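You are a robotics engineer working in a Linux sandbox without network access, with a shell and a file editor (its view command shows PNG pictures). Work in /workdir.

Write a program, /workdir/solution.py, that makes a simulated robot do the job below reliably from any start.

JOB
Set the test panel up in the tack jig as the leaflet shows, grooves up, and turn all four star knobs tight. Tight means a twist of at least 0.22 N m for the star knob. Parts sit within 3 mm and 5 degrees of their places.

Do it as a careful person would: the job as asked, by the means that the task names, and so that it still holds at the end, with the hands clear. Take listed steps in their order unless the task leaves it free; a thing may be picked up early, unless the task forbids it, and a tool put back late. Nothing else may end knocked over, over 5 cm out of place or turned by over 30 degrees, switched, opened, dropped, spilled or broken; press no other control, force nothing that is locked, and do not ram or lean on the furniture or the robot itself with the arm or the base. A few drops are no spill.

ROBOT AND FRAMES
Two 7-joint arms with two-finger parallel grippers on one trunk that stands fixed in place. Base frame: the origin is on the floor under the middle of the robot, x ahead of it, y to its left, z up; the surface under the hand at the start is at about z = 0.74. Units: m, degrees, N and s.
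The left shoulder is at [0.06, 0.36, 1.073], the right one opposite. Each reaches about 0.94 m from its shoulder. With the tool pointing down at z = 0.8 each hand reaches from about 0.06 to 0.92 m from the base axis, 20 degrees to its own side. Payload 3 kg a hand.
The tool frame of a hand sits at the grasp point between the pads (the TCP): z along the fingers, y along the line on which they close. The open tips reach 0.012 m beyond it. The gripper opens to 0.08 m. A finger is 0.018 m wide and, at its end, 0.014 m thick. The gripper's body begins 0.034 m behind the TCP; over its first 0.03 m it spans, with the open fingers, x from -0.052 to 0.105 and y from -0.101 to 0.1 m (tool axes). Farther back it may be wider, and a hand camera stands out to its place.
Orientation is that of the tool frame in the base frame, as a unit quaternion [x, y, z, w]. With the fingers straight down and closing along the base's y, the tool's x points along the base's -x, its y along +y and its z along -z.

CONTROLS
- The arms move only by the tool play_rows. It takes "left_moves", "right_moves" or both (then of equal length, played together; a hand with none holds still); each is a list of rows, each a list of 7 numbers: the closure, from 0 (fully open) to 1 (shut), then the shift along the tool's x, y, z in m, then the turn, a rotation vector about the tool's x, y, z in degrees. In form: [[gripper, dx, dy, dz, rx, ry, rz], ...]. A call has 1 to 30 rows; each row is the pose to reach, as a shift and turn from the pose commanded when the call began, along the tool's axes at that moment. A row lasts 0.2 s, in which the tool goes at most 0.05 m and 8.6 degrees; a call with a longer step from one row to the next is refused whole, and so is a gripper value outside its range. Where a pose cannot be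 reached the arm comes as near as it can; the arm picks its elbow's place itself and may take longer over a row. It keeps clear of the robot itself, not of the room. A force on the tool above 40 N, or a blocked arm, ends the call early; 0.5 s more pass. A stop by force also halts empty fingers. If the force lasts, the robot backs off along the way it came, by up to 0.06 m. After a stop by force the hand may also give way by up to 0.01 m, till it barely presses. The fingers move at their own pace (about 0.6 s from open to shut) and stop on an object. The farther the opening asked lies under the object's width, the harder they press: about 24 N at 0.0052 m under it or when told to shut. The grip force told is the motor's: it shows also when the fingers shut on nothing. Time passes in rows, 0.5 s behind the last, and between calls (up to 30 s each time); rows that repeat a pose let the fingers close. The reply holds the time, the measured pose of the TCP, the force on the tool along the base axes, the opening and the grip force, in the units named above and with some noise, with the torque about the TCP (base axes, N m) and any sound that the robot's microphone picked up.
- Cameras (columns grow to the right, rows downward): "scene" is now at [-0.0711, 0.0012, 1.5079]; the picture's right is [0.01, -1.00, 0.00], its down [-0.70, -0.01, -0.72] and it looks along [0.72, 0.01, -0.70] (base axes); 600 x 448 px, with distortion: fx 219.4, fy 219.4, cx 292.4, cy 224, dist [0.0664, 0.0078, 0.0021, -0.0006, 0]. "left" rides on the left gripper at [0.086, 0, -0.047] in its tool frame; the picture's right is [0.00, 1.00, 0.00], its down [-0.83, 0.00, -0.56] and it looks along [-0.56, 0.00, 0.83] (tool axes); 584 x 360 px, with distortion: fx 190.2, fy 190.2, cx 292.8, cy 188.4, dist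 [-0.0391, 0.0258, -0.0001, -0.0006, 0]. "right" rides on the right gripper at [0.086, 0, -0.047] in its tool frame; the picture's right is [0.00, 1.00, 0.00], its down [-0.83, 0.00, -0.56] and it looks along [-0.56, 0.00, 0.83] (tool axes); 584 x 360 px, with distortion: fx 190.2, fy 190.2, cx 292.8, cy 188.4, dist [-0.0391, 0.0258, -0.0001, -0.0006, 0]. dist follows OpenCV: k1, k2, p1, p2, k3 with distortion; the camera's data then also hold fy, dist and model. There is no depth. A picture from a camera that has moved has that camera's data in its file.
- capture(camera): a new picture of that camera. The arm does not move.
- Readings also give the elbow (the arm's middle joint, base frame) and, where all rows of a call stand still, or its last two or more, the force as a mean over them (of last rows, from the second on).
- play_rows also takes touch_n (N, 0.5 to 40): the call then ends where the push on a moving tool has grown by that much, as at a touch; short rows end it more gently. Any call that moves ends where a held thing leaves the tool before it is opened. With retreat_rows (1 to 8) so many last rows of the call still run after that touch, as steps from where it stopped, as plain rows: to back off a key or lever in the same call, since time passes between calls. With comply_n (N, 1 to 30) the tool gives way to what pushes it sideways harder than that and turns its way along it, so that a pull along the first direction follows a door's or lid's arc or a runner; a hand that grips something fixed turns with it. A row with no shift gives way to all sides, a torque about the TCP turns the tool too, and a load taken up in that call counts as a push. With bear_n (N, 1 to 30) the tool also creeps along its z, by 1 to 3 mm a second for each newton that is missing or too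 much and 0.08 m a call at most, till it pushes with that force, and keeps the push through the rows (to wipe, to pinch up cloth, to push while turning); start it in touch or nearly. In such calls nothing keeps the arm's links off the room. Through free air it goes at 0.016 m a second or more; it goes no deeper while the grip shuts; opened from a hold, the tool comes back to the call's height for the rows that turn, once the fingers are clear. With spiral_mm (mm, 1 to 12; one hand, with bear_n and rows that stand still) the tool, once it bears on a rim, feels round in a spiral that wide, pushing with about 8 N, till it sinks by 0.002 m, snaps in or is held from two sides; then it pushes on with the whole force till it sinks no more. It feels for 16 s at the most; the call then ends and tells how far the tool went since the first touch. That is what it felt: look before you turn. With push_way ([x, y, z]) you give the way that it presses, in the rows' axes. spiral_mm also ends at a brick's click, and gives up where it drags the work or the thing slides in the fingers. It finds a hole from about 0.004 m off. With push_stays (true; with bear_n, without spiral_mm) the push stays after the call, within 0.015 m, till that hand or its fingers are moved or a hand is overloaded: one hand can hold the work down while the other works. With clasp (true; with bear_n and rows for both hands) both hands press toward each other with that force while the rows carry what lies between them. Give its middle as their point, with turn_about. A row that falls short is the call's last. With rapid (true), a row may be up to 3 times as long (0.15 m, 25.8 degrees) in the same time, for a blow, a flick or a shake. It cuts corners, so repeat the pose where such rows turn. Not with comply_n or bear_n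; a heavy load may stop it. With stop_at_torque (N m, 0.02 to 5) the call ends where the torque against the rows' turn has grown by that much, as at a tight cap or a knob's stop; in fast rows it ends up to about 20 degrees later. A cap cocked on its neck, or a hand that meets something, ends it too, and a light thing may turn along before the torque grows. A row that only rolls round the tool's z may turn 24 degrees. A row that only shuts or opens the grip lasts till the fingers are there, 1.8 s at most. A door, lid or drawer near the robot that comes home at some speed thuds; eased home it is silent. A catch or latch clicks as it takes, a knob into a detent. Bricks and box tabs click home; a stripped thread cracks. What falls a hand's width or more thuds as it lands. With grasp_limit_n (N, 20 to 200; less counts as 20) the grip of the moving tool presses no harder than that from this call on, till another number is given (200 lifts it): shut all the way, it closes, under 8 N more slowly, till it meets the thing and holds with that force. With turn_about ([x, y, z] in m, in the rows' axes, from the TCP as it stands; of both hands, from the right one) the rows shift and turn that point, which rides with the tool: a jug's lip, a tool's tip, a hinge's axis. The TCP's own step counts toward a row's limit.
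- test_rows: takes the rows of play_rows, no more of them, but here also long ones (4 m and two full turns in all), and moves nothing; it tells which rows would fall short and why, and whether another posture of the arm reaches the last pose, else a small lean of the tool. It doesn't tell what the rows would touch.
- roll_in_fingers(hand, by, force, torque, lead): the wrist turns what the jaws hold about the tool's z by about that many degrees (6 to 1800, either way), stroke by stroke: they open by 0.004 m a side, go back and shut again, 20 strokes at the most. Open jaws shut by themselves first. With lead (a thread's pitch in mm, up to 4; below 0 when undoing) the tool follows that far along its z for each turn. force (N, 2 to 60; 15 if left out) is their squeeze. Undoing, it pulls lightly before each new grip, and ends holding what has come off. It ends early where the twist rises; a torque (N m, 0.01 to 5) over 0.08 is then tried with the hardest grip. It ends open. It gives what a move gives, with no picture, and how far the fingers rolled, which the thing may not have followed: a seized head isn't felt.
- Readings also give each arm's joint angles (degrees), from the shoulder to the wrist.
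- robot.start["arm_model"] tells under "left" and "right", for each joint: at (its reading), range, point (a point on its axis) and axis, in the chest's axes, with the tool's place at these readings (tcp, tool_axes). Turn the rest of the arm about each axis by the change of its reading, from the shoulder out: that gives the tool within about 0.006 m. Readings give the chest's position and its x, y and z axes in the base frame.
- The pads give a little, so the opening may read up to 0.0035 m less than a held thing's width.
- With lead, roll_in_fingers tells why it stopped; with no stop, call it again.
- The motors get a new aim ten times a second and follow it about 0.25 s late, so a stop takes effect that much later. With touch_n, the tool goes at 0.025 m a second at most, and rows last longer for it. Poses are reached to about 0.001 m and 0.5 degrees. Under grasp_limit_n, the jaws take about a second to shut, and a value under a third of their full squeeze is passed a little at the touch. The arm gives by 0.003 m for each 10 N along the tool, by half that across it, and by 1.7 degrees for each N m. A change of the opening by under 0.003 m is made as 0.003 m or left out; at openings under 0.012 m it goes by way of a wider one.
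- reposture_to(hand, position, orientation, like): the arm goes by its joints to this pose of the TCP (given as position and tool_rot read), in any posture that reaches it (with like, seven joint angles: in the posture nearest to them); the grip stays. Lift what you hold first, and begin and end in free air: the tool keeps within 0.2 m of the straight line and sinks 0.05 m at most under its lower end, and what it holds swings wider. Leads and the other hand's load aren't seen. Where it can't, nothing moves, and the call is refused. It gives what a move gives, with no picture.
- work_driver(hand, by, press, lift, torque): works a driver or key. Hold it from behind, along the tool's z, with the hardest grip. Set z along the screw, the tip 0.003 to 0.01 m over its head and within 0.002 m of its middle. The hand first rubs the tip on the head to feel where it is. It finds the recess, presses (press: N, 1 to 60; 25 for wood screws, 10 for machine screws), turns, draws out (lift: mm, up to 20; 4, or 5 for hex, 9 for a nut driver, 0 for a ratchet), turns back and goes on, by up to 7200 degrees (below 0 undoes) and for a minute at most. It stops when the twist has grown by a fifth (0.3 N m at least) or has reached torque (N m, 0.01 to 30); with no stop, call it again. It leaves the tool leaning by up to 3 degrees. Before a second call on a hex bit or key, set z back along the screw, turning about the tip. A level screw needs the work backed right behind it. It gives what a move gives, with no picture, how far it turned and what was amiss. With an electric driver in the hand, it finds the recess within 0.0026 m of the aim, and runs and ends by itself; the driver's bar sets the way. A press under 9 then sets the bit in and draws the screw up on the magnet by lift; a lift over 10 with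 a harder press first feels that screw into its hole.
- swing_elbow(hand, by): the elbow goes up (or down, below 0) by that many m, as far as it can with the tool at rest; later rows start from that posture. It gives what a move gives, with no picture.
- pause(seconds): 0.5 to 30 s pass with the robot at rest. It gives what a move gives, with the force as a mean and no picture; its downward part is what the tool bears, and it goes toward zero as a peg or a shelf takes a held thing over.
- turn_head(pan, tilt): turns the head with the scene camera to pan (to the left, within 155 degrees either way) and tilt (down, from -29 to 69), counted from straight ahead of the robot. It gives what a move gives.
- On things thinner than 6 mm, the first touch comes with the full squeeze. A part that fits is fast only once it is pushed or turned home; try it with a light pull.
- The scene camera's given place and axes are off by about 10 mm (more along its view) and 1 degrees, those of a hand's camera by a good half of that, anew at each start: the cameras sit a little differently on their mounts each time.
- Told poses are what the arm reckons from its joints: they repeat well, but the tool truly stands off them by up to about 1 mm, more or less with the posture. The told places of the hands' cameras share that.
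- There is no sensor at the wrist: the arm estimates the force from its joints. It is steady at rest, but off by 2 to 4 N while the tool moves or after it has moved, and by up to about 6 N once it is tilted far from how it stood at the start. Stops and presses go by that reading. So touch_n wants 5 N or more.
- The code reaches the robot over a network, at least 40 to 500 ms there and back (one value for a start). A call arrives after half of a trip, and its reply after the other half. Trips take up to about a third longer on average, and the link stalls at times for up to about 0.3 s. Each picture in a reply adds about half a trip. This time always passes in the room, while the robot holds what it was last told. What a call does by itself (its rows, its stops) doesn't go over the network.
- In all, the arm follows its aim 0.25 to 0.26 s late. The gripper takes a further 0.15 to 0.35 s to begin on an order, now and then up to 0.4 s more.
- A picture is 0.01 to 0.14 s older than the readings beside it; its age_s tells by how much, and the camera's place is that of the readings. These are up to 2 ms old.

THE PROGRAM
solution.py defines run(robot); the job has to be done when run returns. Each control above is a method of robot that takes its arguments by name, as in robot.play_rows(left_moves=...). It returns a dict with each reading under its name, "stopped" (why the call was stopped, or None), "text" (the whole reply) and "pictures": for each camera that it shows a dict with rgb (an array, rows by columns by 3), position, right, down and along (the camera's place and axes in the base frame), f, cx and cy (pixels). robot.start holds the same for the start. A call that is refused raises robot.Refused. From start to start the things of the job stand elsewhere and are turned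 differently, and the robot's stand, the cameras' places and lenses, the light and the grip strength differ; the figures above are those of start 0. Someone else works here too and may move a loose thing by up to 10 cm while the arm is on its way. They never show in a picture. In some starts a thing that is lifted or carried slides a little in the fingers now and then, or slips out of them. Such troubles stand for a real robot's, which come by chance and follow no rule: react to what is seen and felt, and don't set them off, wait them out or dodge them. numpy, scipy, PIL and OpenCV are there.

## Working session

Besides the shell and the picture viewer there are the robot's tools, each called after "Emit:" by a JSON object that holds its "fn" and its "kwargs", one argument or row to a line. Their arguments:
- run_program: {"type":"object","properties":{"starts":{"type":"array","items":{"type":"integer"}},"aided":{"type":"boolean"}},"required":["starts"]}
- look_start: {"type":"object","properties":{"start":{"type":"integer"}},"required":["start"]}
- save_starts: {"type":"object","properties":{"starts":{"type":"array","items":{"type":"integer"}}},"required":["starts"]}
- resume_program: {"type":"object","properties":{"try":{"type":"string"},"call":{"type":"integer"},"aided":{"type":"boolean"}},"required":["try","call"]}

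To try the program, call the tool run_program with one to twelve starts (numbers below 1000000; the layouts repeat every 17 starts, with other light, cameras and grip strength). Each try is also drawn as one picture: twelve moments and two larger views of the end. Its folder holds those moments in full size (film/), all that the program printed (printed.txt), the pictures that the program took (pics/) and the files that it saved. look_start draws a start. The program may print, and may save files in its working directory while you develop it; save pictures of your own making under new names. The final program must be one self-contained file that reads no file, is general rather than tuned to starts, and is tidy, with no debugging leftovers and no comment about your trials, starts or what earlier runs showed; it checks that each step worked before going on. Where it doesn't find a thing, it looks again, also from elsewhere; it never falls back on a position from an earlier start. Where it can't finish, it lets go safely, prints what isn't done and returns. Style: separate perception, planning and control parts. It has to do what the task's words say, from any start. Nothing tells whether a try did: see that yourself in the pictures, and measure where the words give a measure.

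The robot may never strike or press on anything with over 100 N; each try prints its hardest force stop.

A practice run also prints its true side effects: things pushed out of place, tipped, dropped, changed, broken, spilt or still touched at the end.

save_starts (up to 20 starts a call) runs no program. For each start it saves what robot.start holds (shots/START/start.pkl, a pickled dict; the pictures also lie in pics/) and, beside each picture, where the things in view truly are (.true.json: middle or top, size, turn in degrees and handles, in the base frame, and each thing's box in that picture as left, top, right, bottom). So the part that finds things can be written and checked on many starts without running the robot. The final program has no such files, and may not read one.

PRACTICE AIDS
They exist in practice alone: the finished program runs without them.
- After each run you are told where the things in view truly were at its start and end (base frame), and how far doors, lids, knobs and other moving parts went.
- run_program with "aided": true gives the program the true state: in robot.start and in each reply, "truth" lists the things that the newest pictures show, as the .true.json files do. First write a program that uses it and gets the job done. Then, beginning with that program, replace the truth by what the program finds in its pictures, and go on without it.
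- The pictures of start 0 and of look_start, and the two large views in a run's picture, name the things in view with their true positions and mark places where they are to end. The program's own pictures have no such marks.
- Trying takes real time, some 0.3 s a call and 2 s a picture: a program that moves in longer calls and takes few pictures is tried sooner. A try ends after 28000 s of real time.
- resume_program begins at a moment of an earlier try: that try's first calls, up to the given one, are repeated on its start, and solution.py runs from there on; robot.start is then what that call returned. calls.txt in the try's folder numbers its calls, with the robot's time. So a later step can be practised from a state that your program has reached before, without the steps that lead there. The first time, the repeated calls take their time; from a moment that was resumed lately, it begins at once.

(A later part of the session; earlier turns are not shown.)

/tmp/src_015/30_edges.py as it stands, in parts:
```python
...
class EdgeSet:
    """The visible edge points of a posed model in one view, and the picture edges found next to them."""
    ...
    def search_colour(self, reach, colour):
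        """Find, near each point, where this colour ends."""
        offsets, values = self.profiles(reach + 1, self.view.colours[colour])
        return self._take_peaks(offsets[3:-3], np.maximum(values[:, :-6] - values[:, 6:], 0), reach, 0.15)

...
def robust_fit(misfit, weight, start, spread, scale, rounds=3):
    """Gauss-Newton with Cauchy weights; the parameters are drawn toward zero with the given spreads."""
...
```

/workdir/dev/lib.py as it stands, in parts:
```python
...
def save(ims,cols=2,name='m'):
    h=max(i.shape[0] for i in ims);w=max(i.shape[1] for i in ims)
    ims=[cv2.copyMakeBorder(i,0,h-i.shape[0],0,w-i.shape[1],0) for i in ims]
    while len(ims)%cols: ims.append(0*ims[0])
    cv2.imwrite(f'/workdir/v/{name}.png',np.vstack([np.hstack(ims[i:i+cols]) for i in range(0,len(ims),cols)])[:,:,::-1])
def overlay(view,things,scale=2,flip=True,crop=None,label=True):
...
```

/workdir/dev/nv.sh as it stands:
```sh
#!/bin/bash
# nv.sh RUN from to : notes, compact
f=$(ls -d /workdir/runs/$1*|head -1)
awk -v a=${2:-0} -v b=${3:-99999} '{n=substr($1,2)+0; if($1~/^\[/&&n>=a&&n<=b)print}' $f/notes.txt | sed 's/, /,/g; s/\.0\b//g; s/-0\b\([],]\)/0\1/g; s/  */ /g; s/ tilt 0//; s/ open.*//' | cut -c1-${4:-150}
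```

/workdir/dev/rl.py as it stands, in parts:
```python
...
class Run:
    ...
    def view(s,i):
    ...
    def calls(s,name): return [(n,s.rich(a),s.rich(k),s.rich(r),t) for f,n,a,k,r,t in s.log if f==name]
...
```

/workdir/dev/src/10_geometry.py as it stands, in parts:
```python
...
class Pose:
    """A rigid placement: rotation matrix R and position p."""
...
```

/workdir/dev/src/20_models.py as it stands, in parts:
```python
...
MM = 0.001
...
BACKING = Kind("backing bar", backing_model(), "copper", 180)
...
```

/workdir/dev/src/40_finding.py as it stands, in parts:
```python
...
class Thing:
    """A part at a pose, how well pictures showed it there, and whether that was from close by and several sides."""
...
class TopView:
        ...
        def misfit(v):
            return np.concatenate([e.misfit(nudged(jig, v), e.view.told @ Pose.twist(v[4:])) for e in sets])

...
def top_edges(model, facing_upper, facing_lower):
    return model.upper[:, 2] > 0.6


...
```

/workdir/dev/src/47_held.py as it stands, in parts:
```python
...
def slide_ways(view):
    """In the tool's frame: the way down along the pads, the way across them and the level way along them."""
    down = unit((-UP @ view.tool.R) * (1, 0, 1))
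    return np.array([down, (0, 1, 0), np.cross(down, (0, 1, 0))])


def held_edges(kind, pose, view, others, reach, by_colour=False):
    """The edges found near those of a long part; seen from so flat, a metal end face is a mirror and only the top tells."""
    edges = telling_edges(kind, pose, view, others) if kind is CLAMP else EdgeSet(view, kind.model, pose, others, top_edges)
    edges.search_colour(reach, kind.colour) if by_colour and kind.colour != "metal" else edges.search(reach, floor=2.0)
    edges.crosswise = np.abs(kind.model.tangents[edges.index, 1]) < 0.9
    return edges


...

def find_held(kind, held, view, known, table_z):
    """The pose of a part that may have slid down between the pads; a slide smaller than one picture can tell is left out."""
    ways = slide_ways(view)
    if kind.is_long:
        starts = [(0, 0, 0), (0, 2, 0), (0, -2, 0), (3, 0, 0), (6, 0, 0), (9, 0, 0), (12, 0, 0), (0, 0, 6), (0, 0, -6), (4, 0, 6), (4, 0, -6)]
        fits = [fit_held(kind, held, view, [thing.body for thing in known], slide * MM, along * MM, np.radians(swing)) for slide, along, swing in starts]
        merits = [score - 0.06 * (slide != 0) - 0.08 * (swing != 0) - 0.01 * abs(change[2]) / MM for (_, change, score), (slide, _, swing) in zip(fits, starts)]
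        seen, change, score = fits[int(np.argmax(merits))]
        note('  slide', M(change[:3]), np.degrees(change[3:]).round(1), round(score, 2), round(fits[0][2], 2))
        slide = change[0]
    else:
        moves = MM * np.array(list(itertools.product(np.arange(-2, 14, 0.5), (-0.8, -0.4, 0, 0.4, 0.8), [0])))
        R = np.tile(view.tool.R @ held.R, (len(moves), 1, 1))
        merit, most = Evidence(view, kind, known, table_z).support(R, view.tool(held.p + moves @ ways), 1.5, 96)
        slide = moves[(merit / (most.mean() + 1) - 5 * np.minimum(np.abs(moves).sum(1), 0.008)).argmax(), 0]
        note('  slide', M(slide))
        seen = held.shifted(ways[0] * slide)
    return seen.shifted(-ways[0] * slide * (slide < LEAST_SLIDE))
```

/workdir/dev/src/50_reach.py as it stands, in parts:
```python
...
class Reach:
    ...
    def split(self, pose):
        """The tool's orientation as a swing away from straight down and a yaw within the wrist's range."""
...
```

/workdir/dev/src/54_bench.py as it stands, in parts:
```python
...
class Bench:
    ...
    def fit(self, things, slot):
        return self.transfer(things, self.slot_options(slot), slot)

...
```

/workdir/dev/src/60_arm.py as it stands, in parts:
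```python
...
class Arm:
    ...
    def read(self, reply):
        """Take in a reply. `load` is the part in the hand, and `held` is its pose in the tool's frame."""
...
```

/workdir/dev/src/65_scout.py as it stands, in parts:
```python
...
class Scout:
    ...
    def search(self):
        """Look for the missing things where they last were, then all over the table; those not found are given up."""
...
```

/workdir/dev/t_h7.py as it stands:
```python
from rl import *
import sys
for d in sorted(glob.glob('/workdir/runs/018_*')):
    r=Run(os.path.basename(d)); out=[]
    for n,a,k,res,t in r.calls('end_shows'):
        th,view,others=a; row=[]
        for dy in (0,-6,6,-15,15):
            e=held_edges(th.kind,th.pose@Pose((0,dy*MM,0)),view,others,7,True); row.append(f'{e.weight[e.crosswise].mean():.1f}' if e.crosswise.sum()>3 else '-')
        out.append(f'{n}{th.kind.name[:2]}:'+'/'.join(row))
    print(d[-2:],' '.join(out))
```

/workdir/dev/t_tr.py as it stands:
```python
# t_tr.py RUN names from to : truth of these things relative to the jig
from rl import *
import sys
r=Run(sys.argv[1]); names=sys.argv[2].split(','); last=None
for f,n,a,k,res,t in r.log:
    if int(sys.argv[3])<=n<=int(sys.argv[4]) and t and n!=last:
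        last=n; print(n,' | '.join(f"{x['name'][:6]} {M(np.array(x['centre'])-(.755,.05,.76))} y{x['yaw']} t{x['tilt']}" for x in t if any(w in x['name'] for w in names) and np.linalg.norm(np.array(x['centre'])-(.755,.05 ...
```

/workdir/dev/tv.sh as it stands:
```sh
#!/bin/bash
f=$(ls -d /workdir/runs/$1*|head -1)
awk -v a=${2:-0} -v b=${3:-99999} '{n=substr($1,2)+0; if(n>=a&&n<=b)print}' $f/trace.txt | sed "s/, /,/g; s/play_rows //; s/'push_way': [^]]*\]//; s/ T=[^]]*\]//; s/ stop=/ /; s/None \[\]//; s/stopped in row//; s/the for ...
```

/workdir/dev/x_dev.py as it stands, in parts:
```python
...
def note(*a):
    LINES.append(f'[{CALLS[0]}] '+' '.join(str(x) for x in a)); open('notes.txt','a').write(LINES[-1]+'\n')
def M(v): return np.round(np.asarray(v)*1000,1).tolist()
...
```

```bash
cd /workdir/dev; python - <<'E'
p='src/47_held.py'; s=open(p).read()
a=s.index('def held_edges'); b=s.index('def find_held')
s=s[:a]+'''def side_edges(model, facing_upper, facing_lower):
    return top_edges(model, facing_upper, facing_lower) & (np.abs(model.tangents[:, 1]) >= 0.9)


def end_edges(model, facing_upper, facing_lower):
    return top_edges(model, facing_upper, facing_lower) & (np.abs(model.tangents[:, 1]) < 0.9)


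def held_edges(kind, pose, view, others, reach):
    """The edges found along the sides and at the end of a long part's top; copper's end shows best by its colour."""
    sides, end = (EdgeSet(view, kind.model, pose, others, choose) for choose in (side_edges, end_edges))
    return sides.search(reach, floor=2.0), end.search_colour(reach, kind.colour) if kind is BACKING else end.search(reach, floor=2.0)


def end_shows(thing, view, others):
    """Whether the end of a long part is where it should be, as far as the picture takes it in."""
    _, end = held_edges(thing.kind, thing.pose, view, others, 7)
    return len(end.index) < 4 or end.weight.mean() > 0.45


def fit_held(kind, held, view, others, slide, along, swing):
    """Slide and swing a long part from this guess till its edges meet those in the picture: (merit, pose, slide)."""
    ways, start, x = slide_ways(view), np.array([slide * MM, 0, along * MM, np.radians(swing), 0]), np.zeros(5)

    def moved(v):
        v = v + start
        return Pose(v[:3] @ ways, Rotation.from_rotvec(v[3] * ways[1] + v[4] * ways[0]).as_matrix()) @ held

    spread = (0.0015 if slide else 0.0005, 0.0008, 0.003, 0.05 if swing else 0.003, 0.008)
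    for reach in (6, 4, 3, 2):
        sets = held_edges(kind, view.tool @ moved(x), view, others, reach)
        x, _ = robust_fit(lambda v: np.concatenate([e.misfit(view.tool @ moved(v)) for e in sets]),
                          0.3 * np.concatenate([e.weight for e in sets]), x, spread, max(reach / 4, 0.5), 2)
    sides, end = (e.weight @ np.exp(-0.5 * (e.offset / 0.8) ** 2) / (len(e.index) + 1)
                  for e in held_edges(kind, view.tool @ moved(x), view, others, 2.5))
    merit = 0.7 * sides + 0.3 * end - 0.06 * (slide != 0) - 0.08 * (swing != 0) - 0.015 * abs(x[2] / MM + along)
    return merit, moved(x), x[0] + start[0]


'''+s[b:]
a=s.index('        starts = [(0'); b=s.index('    else:\n        moves')
s=s[:a]+'''        starts = [(0, along, 0) for along in (0, -2, 2)] + [(slide, 0, 0) for slide in (3, 6, 9, 12)]
        starts += [(slide, 0, swing) for slide in (0, 4) for swing in (-6, 6)]
        others = [thing.body for thing in known]
        merit, seen, slide = max((fit_held(kind, held, view, others, *start) for start in starts), key=lambda fit: fit[0])
        note('  slide', M(slide), round(merit, 2))
'''+s[b:]
open(p,'w').write(s)
E
sed -i 's/e=held_edges(\(.*\),7,True); row.*/e=held_edges(\1,7)[1]; row.append(f"{e.weight.mean():.1f}" if len(e.index)>3 else "-")/' t_h7.py
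python t_h4.py '016_*' '017_*' '018_*' | grep -v "back 29 [123]"; python t_h7.py | sed 's/ [0-9]*ba:1.0[^ ]*//g'
```

```text
back 24 prior mean [-0.15  0.03  0.14] sd [0.75 0.88 0.73] post mean [0.08 0.2  0.24] sd [0.61 0.61 0.61]
midd 10 prior mean [-0.04 -0.02  0.71] sd [0.82 0.67 0.57] post mean [0.08 0.16 0.7 ] sd [0.73 0.46 0.57]
sill 21 prior mean [-0.1  -0.35  0.44] sd [0.81 0.69 0.44] post mean [ 0.03 -0.01  0.44] sd [0.66 0.54 0.44]
clam 38 prior mean [ 0.02 -0.15 -0.28] sd [0.6  0.88 0.95] post mean [ 0.13 -0.15 -0.28] sd [0.53 0.71 0.95]
clam 17 385 [ 0.4 -2.6 -0.7] [ 0.4 -2.6 -0.7] 0 0 0.0 0.0
clam 17 448 [ 0.1  0.1 -1.7] [ 0.1  0.1 -1.7] 1 0 0.0 0.0
clam 17 469 [ 0.7 -2.2 -1.8] [ 0.7 -2.2 -1.8] 0 0 0.0 0.0
clam 17 637 [-0.3 -0.5 -1.8] [-0.3 -0.5 -1.8] 0 0 0.0 0.0
sill 27 222 [-0.3  2.7  0.6] [-0.6  0.5  0.3] 7 8 -0.2 0.54
clam 27 382 [ 0.  -0.4 -2.4] [-0.1 -0.6 -1. ] 3 4 0.0 0.84
clam 28 350 [ 0.3 -1.9  0.5] [ 0.9 -1.1  0.5] 0 0 0.2 0.87
back 29 45 [ 0.1  1.4 -1.8] [0.6 0.8 0.7] 0 0 2.5 0.76
clam 31 356 [-1.2  1.7  0.5] [-0.3  0.3  0.5] 0 0 -0.2 0.89
clam 31 391 [ 0.6  1.8 -0.2] [ 1.1  1.3 -0.2] 0 0 0.5 0.87
clam 32 288 [ 0.2 -1.4  0.2] [ 0.1 -0.6  0.2] 0 0 0.3 0.84
back 33 61 [ 1.   1.8 -0.1] [ 0.6  0.7 -0.1] 0 0 -0.2 0.85
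sill 35 162 [-1.  -2.   1.1] [-0.8 -1.1  1.1] 1 0 -1.0 0.51
back 38 67 [-1.3 -1.6 -0.1] [-0.9 -1.2 -0.1] 0 0 -0.1 0.75
midd 38 139 [-1.3 -1.3  0.5] [-0.7 -0.7  0.5] 0 0 -0.6 0.67
27 150mi:0.9/0.0/0.1/-/0.2 164si:1.0/0.2/0.0/0.0/0.0 189si:1.0/0.0/0.1/0.4/0.0 379cl:1.0/0.4/0.4/-/0.1 392cl:1.0/-/0.0/-/0.0 418cl:1.0/0.5/0.3/-/0.0
28 41ba:0.0/0.0/0.0/0.0/0.0 171mi:1.0/0.0/0.1/0.0/0.2 185si:1.0/0.0/0.0/0.0/0.0 209si:1.0/0.0/0.1/0.0/0.2 302cl:1.0/0.2/0.2/-/0.0 316cl:1.0/0.1/0.2/0.0/0.1 347cl:1.0/0.2/0.1/0.0/0.0
29
30
31 194mi:1.0/0.0/0.1/0.0/0.2 208si:1.0/0.0/0.2/0.0/0.0 248si:1.0/0.0/0.1/0.0/0.0 339cl:1.0/0.4/0.4/-/0.0 353cl:1.0/0.1/0.2/0.0/0.1 388cl:1.0/-/0.3/-/0.1
32 168mi:1.0/0.0/0.1/-/0.2 182si:1.0/0.2/0.2/0.0/0.3 205si:1.0/0.0/0.0/0.0/0.2 284cl:1.0/0.4/0.5/-/0.1 298cl:1.0/-/0.4/-/0.0 322cl:1.0/0.4/0.3/-/0.1
33 134mi:1.0/0.0/0.1/0.0/0.1 148si:1.0/0.2/0.2/0.0/0.3 172si:1.0/0.1/0.1/0.1/0.1 263cl:1.0/0.2/0.3/0.0/0.0 276cl:1.0/0.5/0.3/-/0.1 301cl:1.0/0.1/0.2/0.0/0.1
35 143mi:-/-/0.0/-/0.1 159si:1.0/0.0/0.0/-/0.0 293cl:1.0/0.3/0.3/0.0/0.1 307cl:1.0/-/0.2/-/0.0 337cl:1.0/0.2/0.3/0.0/0.1
38 136mi:1.0/0.0/0.1/0.0/0.1 150si:1.0/0.1/0.2/0.0/0.1 174si:1.0/0.0/0.1/0.0/0.0 292cl:1.0/0.6/0.4/-/0.1 306cl:1.0/0.4/0.3/-/0.0 331cl:1.0/0.2/0.2/0.0/0.0
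```

```bash
cd /workdir/dev; ./nv.sh 018_start32 400 432 140; echo; ./nv.sh 018_start38 343 375 140; echo; ./nv.sh 018_start38 376 440 140; echo;  ./nv.sh 018_start27 490 560 140
```

```text
[403] slide [-0.5 0.4 0. 0. ] 0.18
[403] held [0,0,0] [0,0,0] true [122.7,200.4,-15.5] yaw 29
[405] lower [-0.1,0.8,5.4] [-0.1 -2.4 2.1]
[406] firm [0.4,0.5,5.1] [-3.8 -2.6 13.1]
[409] lower [0.4,-0.3,5.1] [ 0.7 -2.8 0.6]
[410] firm [0,-0.2,4.9] [-0.9 -3.9 13.7]
[413] lower [-0.5,-0.2,5.6] [-1.7 -2.7 1.7]
[414] firm [0.1,1.4,0.1] [ 3.3 1.9 -2.8]
[415] roll 150 the grip shut on nothing [-2.5,-4.9,1.4]
[420] SETBACK the star knob came off its stud
[428] sits the far right run-off tab 4 0.69 [0.2,-0.5,0] [0,0,-0.6] true [0,0,-0.5] yaw 0
[428] sits the near right run-off tab 4 0.84 [0.7,-0.4,0] [0,0,0.1] true [0,0,-0.5] yaw 0
[428] sits the middle plank 4 0.75 [0.5,-0.8,0] [0,0,0.2] true [0,-1,0] yaw 0
[428] sits the near right stop pin 4 0.63 [-0.2,-0.9,0] [0,0,-2.3] true [-0.5,0,-1.5] yaw -5
[428] sits the far clamp bar 4 0.91 [0.3,-0.4,0] [0,0,-0.1] true [-0.5,0,0] yaw 0
[428] sits the near clamp bar 4 0.8 [0.5,-0.6,0] [0,0,0] true [0.5,-1,0] yaw 0
[428] sits the near left star knob 4 0.79 [1,2.7,0] [0,0,-2.1] true [122.5,0,1] yaw 29
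[428] sits the far right star knob 4 0.64 [0.5,-0.3,0] [0,0,-1.7] true [-0.5,200,1] yaw 29
[428] search star knob [693.8,-50.4,844.3] at [619.4,-155.5,752.2] 180 0.39 true [196.6,305.5,86.8] yaw 14

[343] sight 0.66 [0.3,0.1,0] [0,0,-0.8] true [40.5,69.8,0.3] yaw -26.1
[350] slide [-0.5 0.4 0. 0. ] 0.32
[350] held [0,0,0] [0,0,0] true [-125.3,-288.9,-101.4] yaw 14.1
[352] lower [0.2,-0.2,0.3] [1.1 0.9 0.4]
[353] roll 189 it turns too hard,or the strokes slip, [-0.4,0.3,1.3]
[355] roll 945 it turns too hard,or the strokes slip, [-4.8,1.2,9.1]
[357] roll 1527 the grip shut on nothing [-8.3,7.2,8.9]
[362] SETBACK the star knob came off its stud
[370] sits the far left run-off tab 4 0.57 [-0.2,0.5,0] [0,0,0.3] true [0,0,-0.5] yaw 0
[370] sits the near left run-off tab 4 0.72 [0.3,-0.4,0] [0,0,0.3] true [0,0,-0.5] yaw 0
[370] sits the far right run-off tab 4 0.62 [0.3,0.3,0] [0,0,-0.6] true [0,1,-0.5] yaw 0
[370] sits the middle plank 4 0.77 [-0.5,0.4,0] [0,0,0.1] true [-1,1,0] yaw 0
[370] sits the far left stop pin 4 0.47 [0.1,0.9,0] [0,0,-1.3] true [-0.5,0,-1.5] yaw 0
[370] sits the far right stop pin 4 0.46 [0.2,1.7,0] [0,0,1] true [0.5,0,-1.5] yaw -9
[370] sits the far clamp bar 4 0.66 [0.3,0.2,0] [0,0,0.1] true [0.5,0,0] yaw 0
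[370] search star knob [816.3,150.5,845.3] at [816.1,150.6,837.7] 0 0.18 true [-126.1,-288.6,-84.7] yaw -11.6

[378] sits the far left run-off tab 4 0.59 [-0.1,0.3,0] [0,0,0.1] true [0,0,-0.5] yaw 0
[378] sits the near left run-off tab 4 0.74 [0.4,-0.4,0] [0,0,0] true [0,0,-0.5] yaw 0
[378] sits the far right run-off tab 4 0.63 [0.3,0.4,0] [0,0,-0.1] true [0,1,-0.5] yaw 0
[378] sits the middle plank 4 0.76 [-0.4,0.4,0] [0,0,0] true [-1,1,0] yaw 0
[378] sits the far left stop pin 4 0.49 [0.4,1,0] [0,0,-1.6] true [-0.5,0,-1.5] yaw 0
[378] sits the far right stop pin 4 0.5 [0.3,2,0] [0,0,0.6] true [0.5,0,-1.5] yaw -9
[378] sits the far clamp bar 4 0.66 [0.5,0.1,0] [0,0,0.1] true [0.5,0,0] yaw 0
[378] closer [816.1,150.6,837.7] 0 0.23 true [-126.1,-288.6,-84.7] yaw -11.6
[378] FIT the near left star knob right 0.5 [-0.5,0,26.1] lean -8 t=1064
[382] sight 0.74 [0.2,-0.3,0] [0,0,-0.4] true [-0.3,-0.7,0.3] yaw 30
[388] slide [1.5 0. 0. 0. ] 0.34
[388] held [0,0,0] [0,0,0] true [0,-0.3,-2.7] yaw -29.8 tilt 1
[390] lower [0.5,0,2.5] [ 1.3 -1.5 6.8]
[391] firm [0.5,0,2.5] [ 0.9 -1.6 6.8]
[394] lower [0.6,-0.7,2.6] [ 0.5 -0.9 1.9]
[395] firm [0.3,-0.5,2.7] [-0.5 -5.1 9.3]
[398] lower [0.1,1.2,2.5] [ 0.4 -0.3 1.6]
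[399] firm [-0.1,1.1,2.6] [3.2 3.3 7. ]
[402] lower [-0.7,-0.4,2.8] [-0.6 -1.2 1.9]
[403] firm [-0.3,0.1,2.7] [-5.2 -4.3 9.8]
[406] lower [1.2,-0.3,2.8] [3.4 0.3 1.4]
[407] firm [1.3,-0.3,2.7] [ 5.9 -0.3 7.4]
[410] lower [0,-0.9,5.9] [ 0.2 -4.2 2.2]
[411] firm [0.1,-0.3,5.1] [-1.2 -7.8 13.1]
[414] lower [0.1,2.2,2.5] [5.1 2.7 1.7]
[415] firm [0.2,2.1,2.4] [6. 7.7 7.1]
[418] slide [ 1. -0.4 0. 0. ] 0.28
[418] held [0,0,0] [0,0,0] true [1.1,0.8,-1.9] yaw 29.3 tilt 4
[420] set down 3.4
[423] SETBACK the near left star knob doesn't go in
[431] sits the far right run-off tab 4 0.75 [0.8,1.3,0] [0,0,-0.1] true [0,1,-0.5] yaw 0
[431] sits the near right stop pin 4 0.6 [-0.2,-2.6,0] [0,0,-2.9] true [-0.5,0,-1.5] yaw -3
[431] review star knob 0.74 [0.5,-0.3,0] [0,0,0.2]
[431] review star knob 0.72 [0.9,-0.4,0] [0,0,-0.5]
[431] review pin rack 0.57 [1.1,-0.6,0] [0,0,0]
[431] search star knob [629.1,-190.6,752.7] at [629.5,-189,752.7] 0 0.44 true [0.5,0,0.3] yaw 29.4
[431] FIT the near left star knob left 0.3 [-0.5,0,26.1] lean -8 t=1178
[435] sight 0.67 [0.1,0.3,0] [0,0,-0.2] true [0.2,-0.1,0.3] yaw 29.6

[491] sits the far right star knob 1 0.72 [0.2,-0.4,0] [0,0,-1.9] true [0.5,200,1] yaw 29
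[491] FIT the near right star knob right 0 [0,0,25] lean 0 t=1518
[493] sight 0.61 [-0.1,-0.8,0] [0,0,0.4] true [130.7,454.6,86.1] yaw 10.9
[499] slide [2.5 0. 0. 0. ] 0.17
[499] held [0,0,2.5] [0,0,0] true [122.3,199.7,-14.3] yaw 28.9
[501] lower [-0.5,-0.1,2.6] [-0.8 0.7 -0.2]
[502] firm [-0.5,-0.1,2.6] [-1.1 0.5 -0.4]
[505] lower [0.6,0.2,5.6] [-1.7 -0.9 -1.4]
[506] firm [0.5,-0.8,4.8] [-4.3 -3.1 9.5]
[509] lower [-0.2,0.6,2.8] [-1.8 -0.7 -1.5]
[510] firm [-0.2,0.7,2.7] [-4.1 2.1 6.6]
[513] lower [-0.2,0.1,4.8] [-1.6 0.6 -1.7]
[514] firm [-0.2,0.1,4.5] [-7.4 -0.6 9.8]
[517] lower [0.8,-0.2,2.7] [-2.7 0.3 1. ]
[518] firm [0.4,-0.2,2.6] [-1.8 0.1 7. ]
[521] lower [-0.2,-1.5,4.8] [-2.5 -0.1 -0.5]
[522] firm [0.1,-1.3,4.8] [-3.2 0.6 -1.2]
[525] lower [-0.6,2,2.6] [-0.6 2.1 -1.5]
[526] firm [-0.4,2.1,2.5] [-2.4 4.4 4.8]
[529] slide [ 1. -0.4 0. 0. ] 0.26
[529] held [0,0,0] [0,0,0] true [187.1,342.2,72.8] yaw 28.6
[531] set down 2.5
[534] SETBACK the near right star knob doesn't go in
[542] sits the far right run-off tab 4 0.7 [0.6,0.4,0] [0,0,0] true [0,0,-0.5] yaw 0
[542] sits the near right stop pin 4 0.62 [0.3,-1.8,0] [0,0,-3.3] true [0.5,0,-1.5] yaw -4
[542] review pin rack 0.63 [-1.2,-0.9,0] [0,0,0]
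[542] search star knob [630.4,-191.7,752.9] at [630.9,-191.5,752.9] 0 0.4 true [186.1,341.5,86.1] yaw 28.7
[542] FIT the near right star knob right 0 [0,0,25] lean 0 t=1610
[544] sight 0.65 [0.2,0,0] [0,0,-0.6] true [186,341.3,86.1] yaw 29.3
[550] slide [-1. 0. 0. 0.] 0.31
[550] held [0,0,0] [0,0,0] true [123,200.1,-17.5] yaw 28.8
[552] lower [-0.1,0.7,0.3] [-1.2 1.2 0.5]
[553] roll 1110 [-0.2,-1,-3.9]
[555] roll 1800 [0.2,-0.8,-7.6]
[558] pull -0.1 [-3.2 -0.4 -0.4] 0.0339
```

```bash
cd /workdir/dev; ./nv.sh 018_start38 338 343 140; ./tv.sh 018_start38 349 361 330; ./nv.sh 018_start32 393 400; ./tv.sh 018_start32 402 416; cat > t_h8.py <<'E'
from rl import *
import sys
ims=[]
for w in sys.argv[1:]:
    s,n=w.split(':'); r=Run(f'018_start{s}'); n,a,k,res,t=[c for c in r.calls('find_held') if c[0]==int(n)][0]; kind,held,view=a[:3]
    view.rgb=(255*(view.rgb/255.)**0.6).astype(np.uint8)
    im=overlay(view,[Thing(kind,view.tool@held)],3,label=False); h,w=im.shape[:2]; im=im[120:620,w//2-200:w//2+200].copy(); cv2.putText(im,f'{s}:{n}',(5,15),0,.5,(255,255,0)); ims.append(im)
save(ims,4)
E
python t_h8.py 38:388 27:499 32:403 38:350
```

```text
[340] sits the near clamp bar 1 0.94 [-0.1,-0.4,0] [0,0,0.1] true [-0.5,0,0] yaw 0
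[340] FIT the far left star knob left 1.1 [-1,0,26.8] lean -14 t=816
[343] sight 0.66 [0.3,0.1,0] [0,0,-0.8] true [40.5,69.8,0.3] yaw -26.1
[349] t=845.9 left n=6 p=[816.0,151.1,867.7] F=[1.5,1.2,0.5] open=0.0342 grip=19.9 j4=72.2 j7=-40.5 
[351] t=847.8 left n=2 p=[815.9,151.1,863.3] F=[0.9,0.9,0.4] open=0.0342 grip=19.7 j4=72.1 j7=-40.6 
[352] t=849.5 left n=5 {'touch_n': 7} p=[816.0,151.1,858.7] F=[1.1,0.9,0.4] open=0.0342 grip=20.0 j4=72.0 j7=-40.6  5 (left): touch
[353] t=892.8 roll_in_fingers left n=0 {'hand': 'left','by': 1800.0,'force': 15,'torque': 0.35,'lead': 1.25} p=[815.6,151.4,860.0] F=[1.9,-0.2,-0.4] open=0.0528 grip=0.0 j4=71.2 j7=84.2 it turns too hard,or the strokes slip,at about 0.21 N m []
[354] t=893.9 left n=2 p=[815.5,151.2,857.9] F=[1.5,-0.2,0.7] open=0.0528 grip=0.1 j4=71.2 j7=84.2 
[355] t=946.5 roll_in_fingers left n=0 {'hand': 'left','by': 1611.0,'force': 15,'torque': 0.35,'lead': 1.25} p=[811.2,152.3,867.8] F=[-0.3,-0.3,-1.1] open=0.061 grip=0.0 j4=72.5 j7=-73.5 it turns too hard,or the strokes slip,at about 0.18 N m []
[356] t=947.6 left n=2 p=[815.7,151.3,855.4] F=[1.0,1.1,0.4] open=0.061 grip=0.1 j4=70.4 j7=-73.7 
[357] t=1011.1 roll_in_fingers left n=0 {'hand': 'left','by': 855.0,'force': 15,'torque': 0.35,'lead': 1.25} p=[807.7,158.3,867.6] F=[0.4,0.3,0.5] open=0.0 grip=15.4 j4=74.0 j7=-108.4 the grip shut on nothing []
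[358] t=1012.1 left n=2 p=[814.6,157.5,866.7] F=[-16.0,12.2,22.2] open=0.0 grip=15.4 j4=70.2 j7=-108.2 
[359] t=1013.2 left n=2 p=[814.6,157.5,866.7] F=[-15.7,12.3,22.5] open=0.0 grip=14.9 j4=70.1 j7=-108.2 
[360] t=1015.6 left n=2 p=[815.3,157.6,867.0] F=[0.7,0.4,0.0] open=0.05 grip=0.1 j4=69.9 j7=-108.2 
[361] t=1017.7 left n=7 p=[815.6,152.0,913.5] F=[0.0,1.0,-2.4] open=0.05 grip=0.1 j4=69.1 j7=-108.0 
[395] sits the far right star knob 1 0.8 [0.8,-0.3,0] [0,0,-2.1] true [-0.5,200,1] yaw 29
[395] FIT the near right star knob right 0 [0,0,25] lean 0 t=1265
[397] sight 0.72 [0.1,0.1,0] [0,0,0.3] true [144.2,407.6,86.8] yaw 15.6
[402] t=1280.6 right n=16 p=[693.5,-50.1,866.6] F=[-0.1,-3.0,2.8] open=0.0338 grip=34.7 j4=88.6 j7=-28.4 
[404] t=1282.0 right n=2 p=[693.6,-49.7,861.7] F=[-0.4,-2.0,2.1] open=0.0338 grip=35.3 j4=88.6 j7=-28.3 
[405] t=1283.4 right n=5 {'touch_n': 7} p=[693.6,-49.8,861.7] F=[-0.1,-2.4,2.1] open=0.0338 grip=35.2 j4=88.5 j7=-28.3  4 (right): touch
[406] t=1285.0 right n=5 {'touch_n': 14} p=[694.1,-50.1,861.4] F=[-3.8,-2.6,13.1] open=0.0338 grip=34.9 j4=88.3 j7=-27.6 
[407] t=1286.5 right n=4 p=[694.0,-51.2,862.5] F=[-0.3,-2.6,0.6] open=0.0338 grip=35.0 j4=89.0 j7=-27.4 
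[408] t=1287.5 right n=2 p=[693.2,-49.8,861.5] F=[0.8,-2.1,-0.3] open=0.0338 grip=35.1 j4=89.1 j7=-27.3 
[409] t=1288.8 right n=5 {'touch_n': 7} p=[694.1,-49.6,861.4] F=[0.7,-2.8,0.6] open=0.0338 grip=35.1 j4=88.4 j7=-27.5  4 (right): touch
[410] t=1290.4 right n=5 {'touch_n': 14} p=[693.7,-49.5,861.2] F=[-0.9,-3.9,13.7] open=0.0338 grip=34.9 j4=88.9 j7=-28.0 
[411] t=1291.9 right n=4 p=[692.8,-49.9,863.4] F=[-1.1,-2.4,1.3] open=0.0338 grip=34.8 j4=89.0 j7=-28.2 
[412] t=1292.9 right n=2 p=[693.0,-52.3,861.9] F=[-0.8,-3.7,0.9] open=0.0338 grip=34.8 j4=89.4 j7=-28.3 
[413] t=1294.3 right n=5 {'touch_n': 7} p=[693.2,-52.1,861.9] F=[-1.7,-2.7,1.7] open=0.0338 grip=35.0 j4=89.3 j7=-28.3  4 (right): touch
[414] t=1296.3 right n=5 {'touch_n': 14} p=[693.8,-50.5,856.4] F=[3.3,1.9,-2.8] open=0.0338 grip=35.0 j4=88.6 j7=-28.4  5 (right): touch
[415] t=1319.6 roll_in_fingers right n=0 {'hand': 'right','by': 1800.0,'force': 15,'torque': 0.35,'lead': 1.25} p=[691.3,-55.4,857.8] F=[-1.3,-2.7,1.9] open=0.0 grip=0.0 j4=89.2 j7=-55.4 the
[416] t=1320.5 right n=2 p=[694.4,-50.6,855.5] F=[-0.7,-3.2,1.0] open=0.0 grip=0.0 j4=87.7 j7=-55.2 
```

View /workdir/v/m.png

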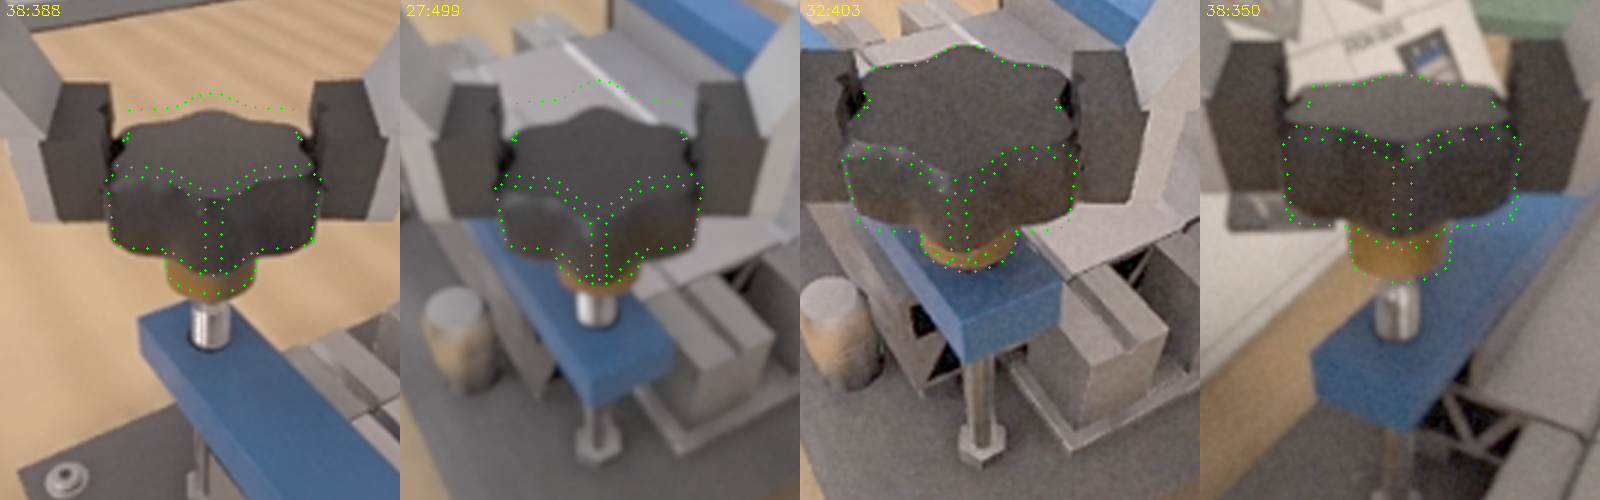

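```bash
cd /workdir/dev; for s in 27 28 31 32 33 35 38; do echo == $s; ./nv.sh 018_start$s 300 2000 150 | grep -E "FIT the.*knob|roll|pull|twist|tighten" | sed 's/star knob//; s/ true.*//; s/it turns too hard.*slip,/HARD/; s/the twist has reached the torque asked/TQ/; s/\[-\?[0-9.]*,0,2[0-9.]*\]//; s/ t=.*//; s/ 0.03[0-9]*$//; s/pull \(\S*\).*/pull \1/; s/^\[[0-9]*\] //' | tr '\n' ';' | sed 's/FIT the/\n/g; s/tighten the/\n T/g' | cut -c1-200; echo; done
```

```text
== 27

 far left  left 0.3  lean -8;roll 1060 [-0.8,0.9,-2.9];roll 1800 [-0.5,0.5,-4.7];pull 0;
 near left  right 0.5  lean -8;roll 1030 [0.3,0.7,-4.2];roll 1800 [-0.1,-0.2,-4.2];pull 0.1;
 far right  right 0.7  lean -8;roll 980 [2.1,1.6,-4.3];roll 1800 [-0.8,0,-7.3];pull -0;
 near right  right 0  lean 0;
 near right  right 0  lean 0;roll 1110 [-0.2,-1,-3.9];roll 1800 [0.2,-0.8,-7.6];pull -0.1;
 T far left  left 0.69;twist 0.03;roll 400 the twist at the wrist rose to the torqu [-0.2,1.2,-1.3];
 T far left  left 0.59;twist 0.45;roll 0 the twist at the wrist rose to the torqu [-0.1,0,0];
 T far left  left 0.56;twist 0.65;
 T near left  left 0.58;twist -0.05;roll 394 the twist at the wrist rose to the torqu [0.1,-0.7,-1.5];
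 T near left  left 0.49;twist 0.56;
 T far right  right 0.64;twist 0.06;roll 304 the twist at the wrist rose to the torqu [0,-0.7,1.8];
 T far right  right 0.69;twist -0.12;roll 26 the twist at the wrist rose to the torqu [-0.7,-0.3,-0.8];
 T far right  right 0.64;twist 0.7;
 T near right  left 0.64;twist -0.01;roll 325 the twist at the wrist rose to the torqu [0,0.1,-0.6];
 T near right  left 0.6;twist 0.65;
 T near left  left 0.6;twist 0.63;
 T far left  left 0.55;twist 0.64;

== 28

 far left  left 0.2  lean 0;roll 1060 [-1.7,0.5,-2.7];roll 1800 [-1.4,0.3,-4.9];pull 0.1;
 near left  left 0.2  lean 0;roll 1070 [-1.2,-0.1,-4.8];roll 1800 [-1.2,0,-5.2];pull -0.1;
 far right  right 0.7  lean -8;roll 990 [0.6,0,-0.7];roll 1800 [-1.6,0,-3.9];pull -0;
 near right  right 0  lean 0;roll 1050 [-0.2,0.5,-2.5];roll 1800 [-0.3,-0.6,-6];pull 0;
 T far left  left 0.59;twist -0.03;roll 529 the twist at the wrist rose to the torqu [-0.2,1,-1.1];
 T far left  left 0.66;twist 0.58;
 T near left  left 0.44;twist 0.08;roll 379 the twist at the wrist rose to the torqu [-1.6,-0.9,-0.7];
 T near left  left 0.61;twist 0.25;roll 2 the twist at the wrist rose to the torqu [-1.5,-0.5,-0.2];
 T near left  left 0.43;twist 0.67;
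 T far right  right 0.58;twist 0.05;roll 336 the twist at the wrist rose to the torqu [-1.1,-0.1,1];
 T far right  right 0.6;twist 0.6;
 T near right  right 0.68;twist 0.17;roll 306 the twist at the wrist rose to the torqu [-0.8,0.1,-1.5];
 T near right  right 0.65;twist 0.68;
 T near left  left 0.52;twist 0.54;
 T far left  left 0.67;twist 0.63;

== 31

 far left  left 0.2  lean 0;roll 1060 [-1.3,2.5,-5];roll 1800 [-1.6,2.6,-6.6];pull 0.1;
 near left  right 0.6  lean -8;roll 1030 [0.2,-0.1,-3.6];roll 1800 [0.6,0.4,-4.5];pull 0.1;
 far right  right 0.7  lean -8;roll 980 [1.8,1.7,-4.9];roll 1800 [-0.7,0.1,-5];pull -0.1;
 near right  right 0  lean 0;roll 1050 [0.4,0.1,-3.8];roll 1800 [0.5,0.2,-7];pull 0.2;
 T far left  left 0.73;twist -0.03;roll 400 the twist at the wrist rose to the torqu [-0.1,0.8,-1.7];
 T far left  left 0.68;twist 0.51;
 T near left  left 0.65;twist 0.1;roll 395 the twist at the wrist rose to the torqu [0.1,0,-2.2];
 T near left  left 0.66;twist 0.52;
 T far right  right 0.69;twist -0.02;roll 335 the twist at the wrist rose to the torqu [0.3,-0.2,2.3];
 T far right  right 0.67;twist 0.79;
 T near right  right 0.72;twist 0.05;roll 323 the twist at the wrist rose to the torqu [0.6,-0.6,-1.4];
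 T near right  right 0.69;twist 0.61;
 T near left  left 0.73;twist 0.6;
 T far left  left 0.68;twist 0.62;

== 32

 far left  left 0.2  lean 0;roll 1060 [0.2,0.4,-3.3];roll 1800 [0.2,0.2,-5.4];pull -0.3;
 near left  right 0.5  lean -8;roll 1030 [0.8,0.8,-3.7];roll 1800 [-0.4,-0.1,-6.3];pull -0.1;
 far right  right 0.7  lean -8;roll 980 [1,1.8,-4.3];roll 1800 [0,-0.1,-7.3];pull -0.1;
 near right  right 0  lean 0;roll 150 the grip shut on nothing [-2.5,-4.9,1.4];
 near right  left 0  lean 0;
 near right  left 0  lean 0;roll 1080 [-0.5,1.1,-3.4];roll 1800 [-0.3,1.5,-6.7];pull -0;
 T far left  left 0.71;twist 0.04;roll 400 the twist at the wrist rose to the torqu [-0.2,0,-1.7];
 T far left  left 0.66;twist 0.58;
 T near left  left 0.44;twist 0.02;roll 395 the twist at the wrist rose to the torqu [0,-0.3,-2.7];
 T near left  left 0.57;twist 0.51;
 T far right  right 0.7;twist -0.02;roll 337 the twist at the wrist rose to the torqu [-0.6,-0.3,1];
 T far right  right 0.69;twist 0.6;
 T near right  right 0.68;twist 0;roll 323 the twist at the wrist rose to the torqu [0.3,-1.6,-1.1];
 T near right  right 0.74;twist 0.69;
 T near left  left 0.63;twist 0.73;
 T far left  left 0.66;twist 0.52;

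== 33

 far left  left 0.5  lean -8;roll 1060 [-0.9,2.2,-4.1];roll 1800 [-1,1.6,-6.9];pull 0.1;
 near left  right 0.5  lean -8;roll 1030 [-0.2,-0.4,-1.6];roll 1800 [-0.6,-1.2,-4.7];pull 0.3;
 far right  right 0.7  lean -8;roll 980 [-0.9,1.6,-1.6];roll 1800 [-3.2,0.2,-4.4];pull -0.1;
 near right  right 0  lean 0;roll 1050 [0.2,0.6,-2.6];roll 1800 [0.1,-0.1,-6.2];pull -0;
 T far left  left 0.71;twist 0.06;roll 400 the twist at the wrist rose to the torqu [0.2,0,-1.2];
 T far left  left 0.68;twist 0.55;
 T near left  left 0.72;twist -0.02;roll 394 the twist at the wrist rose to the torqu [-0.4,0,-2.4];
 T near left  left 0.63;twist 0.53;
 T far right  right 0.68;twist 0.02;roll 345 the twist at the wrist rose to the torqu [-0.1,0.2,1.2];
 T far right  right 0.68;twist 0.86;
 T near right  right 0.75;twist 0.1;roll 304 the twist at the wrist rose to the torqu [-0.5,-0.4,-0.8];
 T near right  right 0.73;twist 0.73;
 T near left  left 0.73;twist 0.53;
 T far left  left 0.69;twist 0.57;

== 35

 far left  left 0.2  lean 0;roll 1060 [-0.1,0.6,-3.7];roll 1800 [-0.4,0.7,-6.6];pull -0.2;
 near left  left 0.3  lean -8;roll 1070 [-0.7,1.9,0.4];roll 1800 [-0.9,1.4,-5];pull 0.1;
 far right  right 0.7  lean -8;
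 far right  right 0.7  lean -8;roll 990 [1.8,1.4,-1.6];roll 1800 [0.2,0.6,-4.1];pull 0.1;
 near right  right 0  lean 0;roll 1050 [0.1,-0.2,-3.7];roll 1800 [0.1,0.3,-5.8];pull -0.1;
 T far left  left 0.62;twist -0.03;roll 375 the twist at the wrist rose to the torqu [0,-0.7,-1.7];
 T far left  left 0.7;twist 0.53;
 T near left  left 0.56;twist -0.03;roll 395 the twist at the wrist rose to the torqu [0.5,-1.3,-2];
 T near left  left 0.61;twist 0.55;
 T far right  right 0.62;twist 0.02;roll 345 the twist at the wrist rose to the torqu [-1.1,0.2,0.6];
 T far right  right 0.59;twist 0.51;
 T near right  right 0.72;twist -0.09;roll 169 HARD [0.4,-0.9,-1];roll 297 the twist at the wrist rose to the torqu [0.7,-0.7,-1.5];
 T near right  right 0.68;twist 0.75;
 T near left  left 0.56;twist 0.88;
 T far left  left 0.69;twist 0.59;

== 38

 far left  left 1.1  lean -14;roll 189 HARD [-0.4,0.3,1.3];roll 945 HARD [-4.8,1.2,9.1];roll 1527 the grip shut on nothing [-8.3,7.2,8.9];
 near left  right 0.5  lean -8;
 near left  left 0.3  lean -8;roll 1080 [-0.2,0.2,0.3];roll 1800 [0,0.9,-3.5];pull -0.1;
 far right  right 0.7  lean -8;roll 980 [0.9,0.1,-3.9];roll 1800 [-0.5,-0.2,-4];pull -0.5;
 near right  right 0  lean 0;roll 1050 [-0.2,0,-2.9];roll 1800 [-0.1,-0.3,-6.5];pull -0.1;
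 T far left  left 0.62;twist -0.09;roll 482 the twist at the wrist rose to the torqu [0.6,-0.5,-1.9];
 T far left  left 0.57;twist 0.35;roll 1 the twist at the wrist rose to the torqu [0,0.1,0];
 T far left  left 0.51;twist 0.57;
 T near left  left 0.4;twist -0.07;roll 405 the twist at the wrist rose to the torqu [0.5,-1.3,-1.4];
 T near left  left 0.44;twist 0.52;
 T far right  right 0.66;twist 0.07;roll 346 the twist at the wrist rose to the torqu [-0.3,0.4,1.4];
 T far right  right 0.65;twist 0.69;
 T near right  right 0.74;twist 0.08;roll 356 the twist at the wrist rose to the torqu [0.5,-1.5,-1.8];
 T near right  right 0.71;twist 0.8;
 T near left  left 0.6;twist 0.51;
 T far left  left 0.54;twist 0.6;
```

```bash
cd /workdir/dev; python t_tr.py 018_start32 clamp,knob 326 470 | cut -c1-220; ./tv.sh 018_start32 365 378 200
```

```text
326 clamp  [61.0, 0.0, 59.0] y-90.0 t0 | clamp  [-62.0, 0.0, 89.0] y90.0 t0
333 clamp  [61.0, 0.0, 59.0] y-90.0 t0 | clamp  [-61.0, 0.0, 64.0] y90.0 t4
336 clamp  [61.0, 0.0, 59.0] y-90.0 t0 | clamp  [-61.0, 0.0, 64.0] y90.0 t4
342 clamp  [61.0, 0.0, 59.0] y-90.0 t0 | clamp  [-61.0, 0.0, 64.0] y90.0 t4 | star k [60.0, 101.0, 97.0] y0.0 t0
354 clamp  [61.0, 0.0, 59.0] y-90.0 t0 | clamp  [-61.0, 0.0, 64.0] y90.0 t4 | star k [61.0, 100.0, 79.0] y-1.0 t0
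357 clamp  [61.0, 0.0, 59.0] y-90.0 t0 | clamp  [-61.0, 0.0, 64.0] y90.0 t4 | star k [61.0, 100.0, 79.0] y-1.0 t0
363 clamp  [61.0, 0.0, 59.0] y-90.0 t0 | clamp  [-61.0, 0.0, 64.0] y90.0 t4 | star k [61.0, 100.0, 79.0] y-1.0 t0
375 clamp  [61.0, 0.0, 59.0] y-90.0 t0 | clamp  [-61.0, 0.0, 64.0] y90.0 t4 | star k [61.0, 100.0, 79.0] y-1.0 t0
377 clamp  [61.0, 0.0, 59.0] y-90.0 t0 | clamp  [-61.0, 0.0, 64.0] y90.0 t4 | star k [61.0, 100.0, 79.0] y-1.0 t0
383 clamp  [61.0, 0.0, 59.0] y-90.0 t0 | clamp  [-61.0, 0.0, 64.0] y90.0 t4 | star k [61.0, 100.0, 79.0] y-1.0 t0
395 clamp  [61.0, 0.0, 59.0] y-90.0 t0 | clamp  [-61.0, 0.0, 64.0] y90.0 t4 | star k [61.0, 100.0, 79.0] y-1.0 t0
397 clamp  [61.0, 0.0, 59.0] y-90.0 t0 | clamp  [-61.0, 0.0, 64.0] y90.0 t4 | star k [61.0, 100.0, 79.0] y-1.0 t0
403 clamp  [61.0, 0.0, 59.0] y-90.0 t0 | clamp  [-61.0, 0.0, 64.0] y90.0 t4 | star k [61.0, 100.0, 79.0] y-1.0 t0
428 clamp  [61.0, 0.0, 59.0] y-90.0 t0 | clamp  [-61.0, -1.0, 59.0] y90.0 t0 | star k [61.0, 100.0, 79.0] y-1.0 t0
436 clamp  [61.0, 0.0, 59.0] y-90.0 t0 | clamp  [-61.0, -1.0, 59.0] y90.0 t0 | star k [61.0, 100.0, 79.0] y-1.0 t0
445 clamp  [61.0, 0.0, 59.0] y-90.0 t0 | clamp  [-61.0, -1.0, 59.0] y90.0 t0 | star k [61.0, 100.0, 79.0] y-1.0 t0
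453 clamp  [61.0, 0.0, 59.0] y-90.0 t0 | clamp  [-61.0, -1.0, 59.0] y90.0 t0 | star k [61.0, 100.0, 79.0] y-1.0 t0
462 clamp  [61.0, 0.0, 59.0] y-90.0 t0 | clamp  [-61.0, -1.0, 59.0] y90.0 t0 | star k [61.0, 100.0, 79.0] y-1.0 t0
[365] t=951.6 right n=5 {'touch_n': 7} p=[693.6,149.1,857.6] F=[0.7,-3.6,2.0] open=0.0338 grip=35.5 j4=52.9 j7=-33.0  5 (right): touch
[366] t=1020.3 roll_in_fingers right n=0 {'hand': 'right','by': 1800.0,'force': 15,'torque': 0.35,'lead': 1.25} p=[694.4,149.9,853.9] F=[-0.1,-2.2,1.4] open=0.0527 grip=0.1 j4=52.1 j7=103.6 
[367] t=1021.3 right n=2 p=[693.5,149.0,854.2] F=[-0.4,-1.0,2.5] open=0.0527 grip=0.1 j4=53.1 j7=103.5 
[368] t=1087.3 roll_in_fingers right n=0 {'hand': 'right','by': 770.0,'force': 15,'torque': 0.35,'lead': 1.25} p=[693.2,149.0,851.3] F=[0.0,-1.7,1.0] open=0.0532 grip=0.1 j4=54.6 j7=-16.1 
[369] t=1088.3 right n=2 p=[693.3,149.1,851.4] F=[0.0,-1.7,1.0] open=0.0532 grip=0.0 j4=54.6 j7=-16.1 
[370] t=1090.2 right n=2 p=[693.4,149.4,851.2] F=[-3.3,0.1,0.4] open=0.0338 grip=35.0 j4=54.2 j7=-16.1 
[371] t=1092.2 right n=7 {'touch_n': 10} p=[693.4,149.4,851.2] F=[-0.9,-0.4,0.1] open=0.0338 grip=35.3 j4=54.3 j7=-16.1  7 (right): touch
[372] t=1093.1 right n=2 p=[693.4,149.4,851.2] F=[-0.2,-0.3,0.2] open=0.0338 grip=34.7 j4=54.3 j7=-16.1 
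[373] t=1094.5 right n=2 p=[693.4,149.4,851.2] F=[-0.2,-0.4,0.1] open=0.0389 grip=0.1 j4=54.3 j7=-16.1 
[374] t=1096.7 right n=8 p=[693.2,148.7,911.6] F=[1.1,-1.0,1.1] open=0.0389 grip=0.1 j4=54.4 j7=-16.1 
[376] t=1101.7 right n=20 p=[651.7,-382.5,850.8] F=[1.5,-2.2,1.2] open=0.05 grip=0.1 j4=124.1 j7=-19.3 
[378] t=1103.2 right n=4 p=[652.1,-382.3,805.6] F=[0.0,-2.0,0.5] open=0.05 grip=0.1 j4=122.8 j7=-19.4 
```

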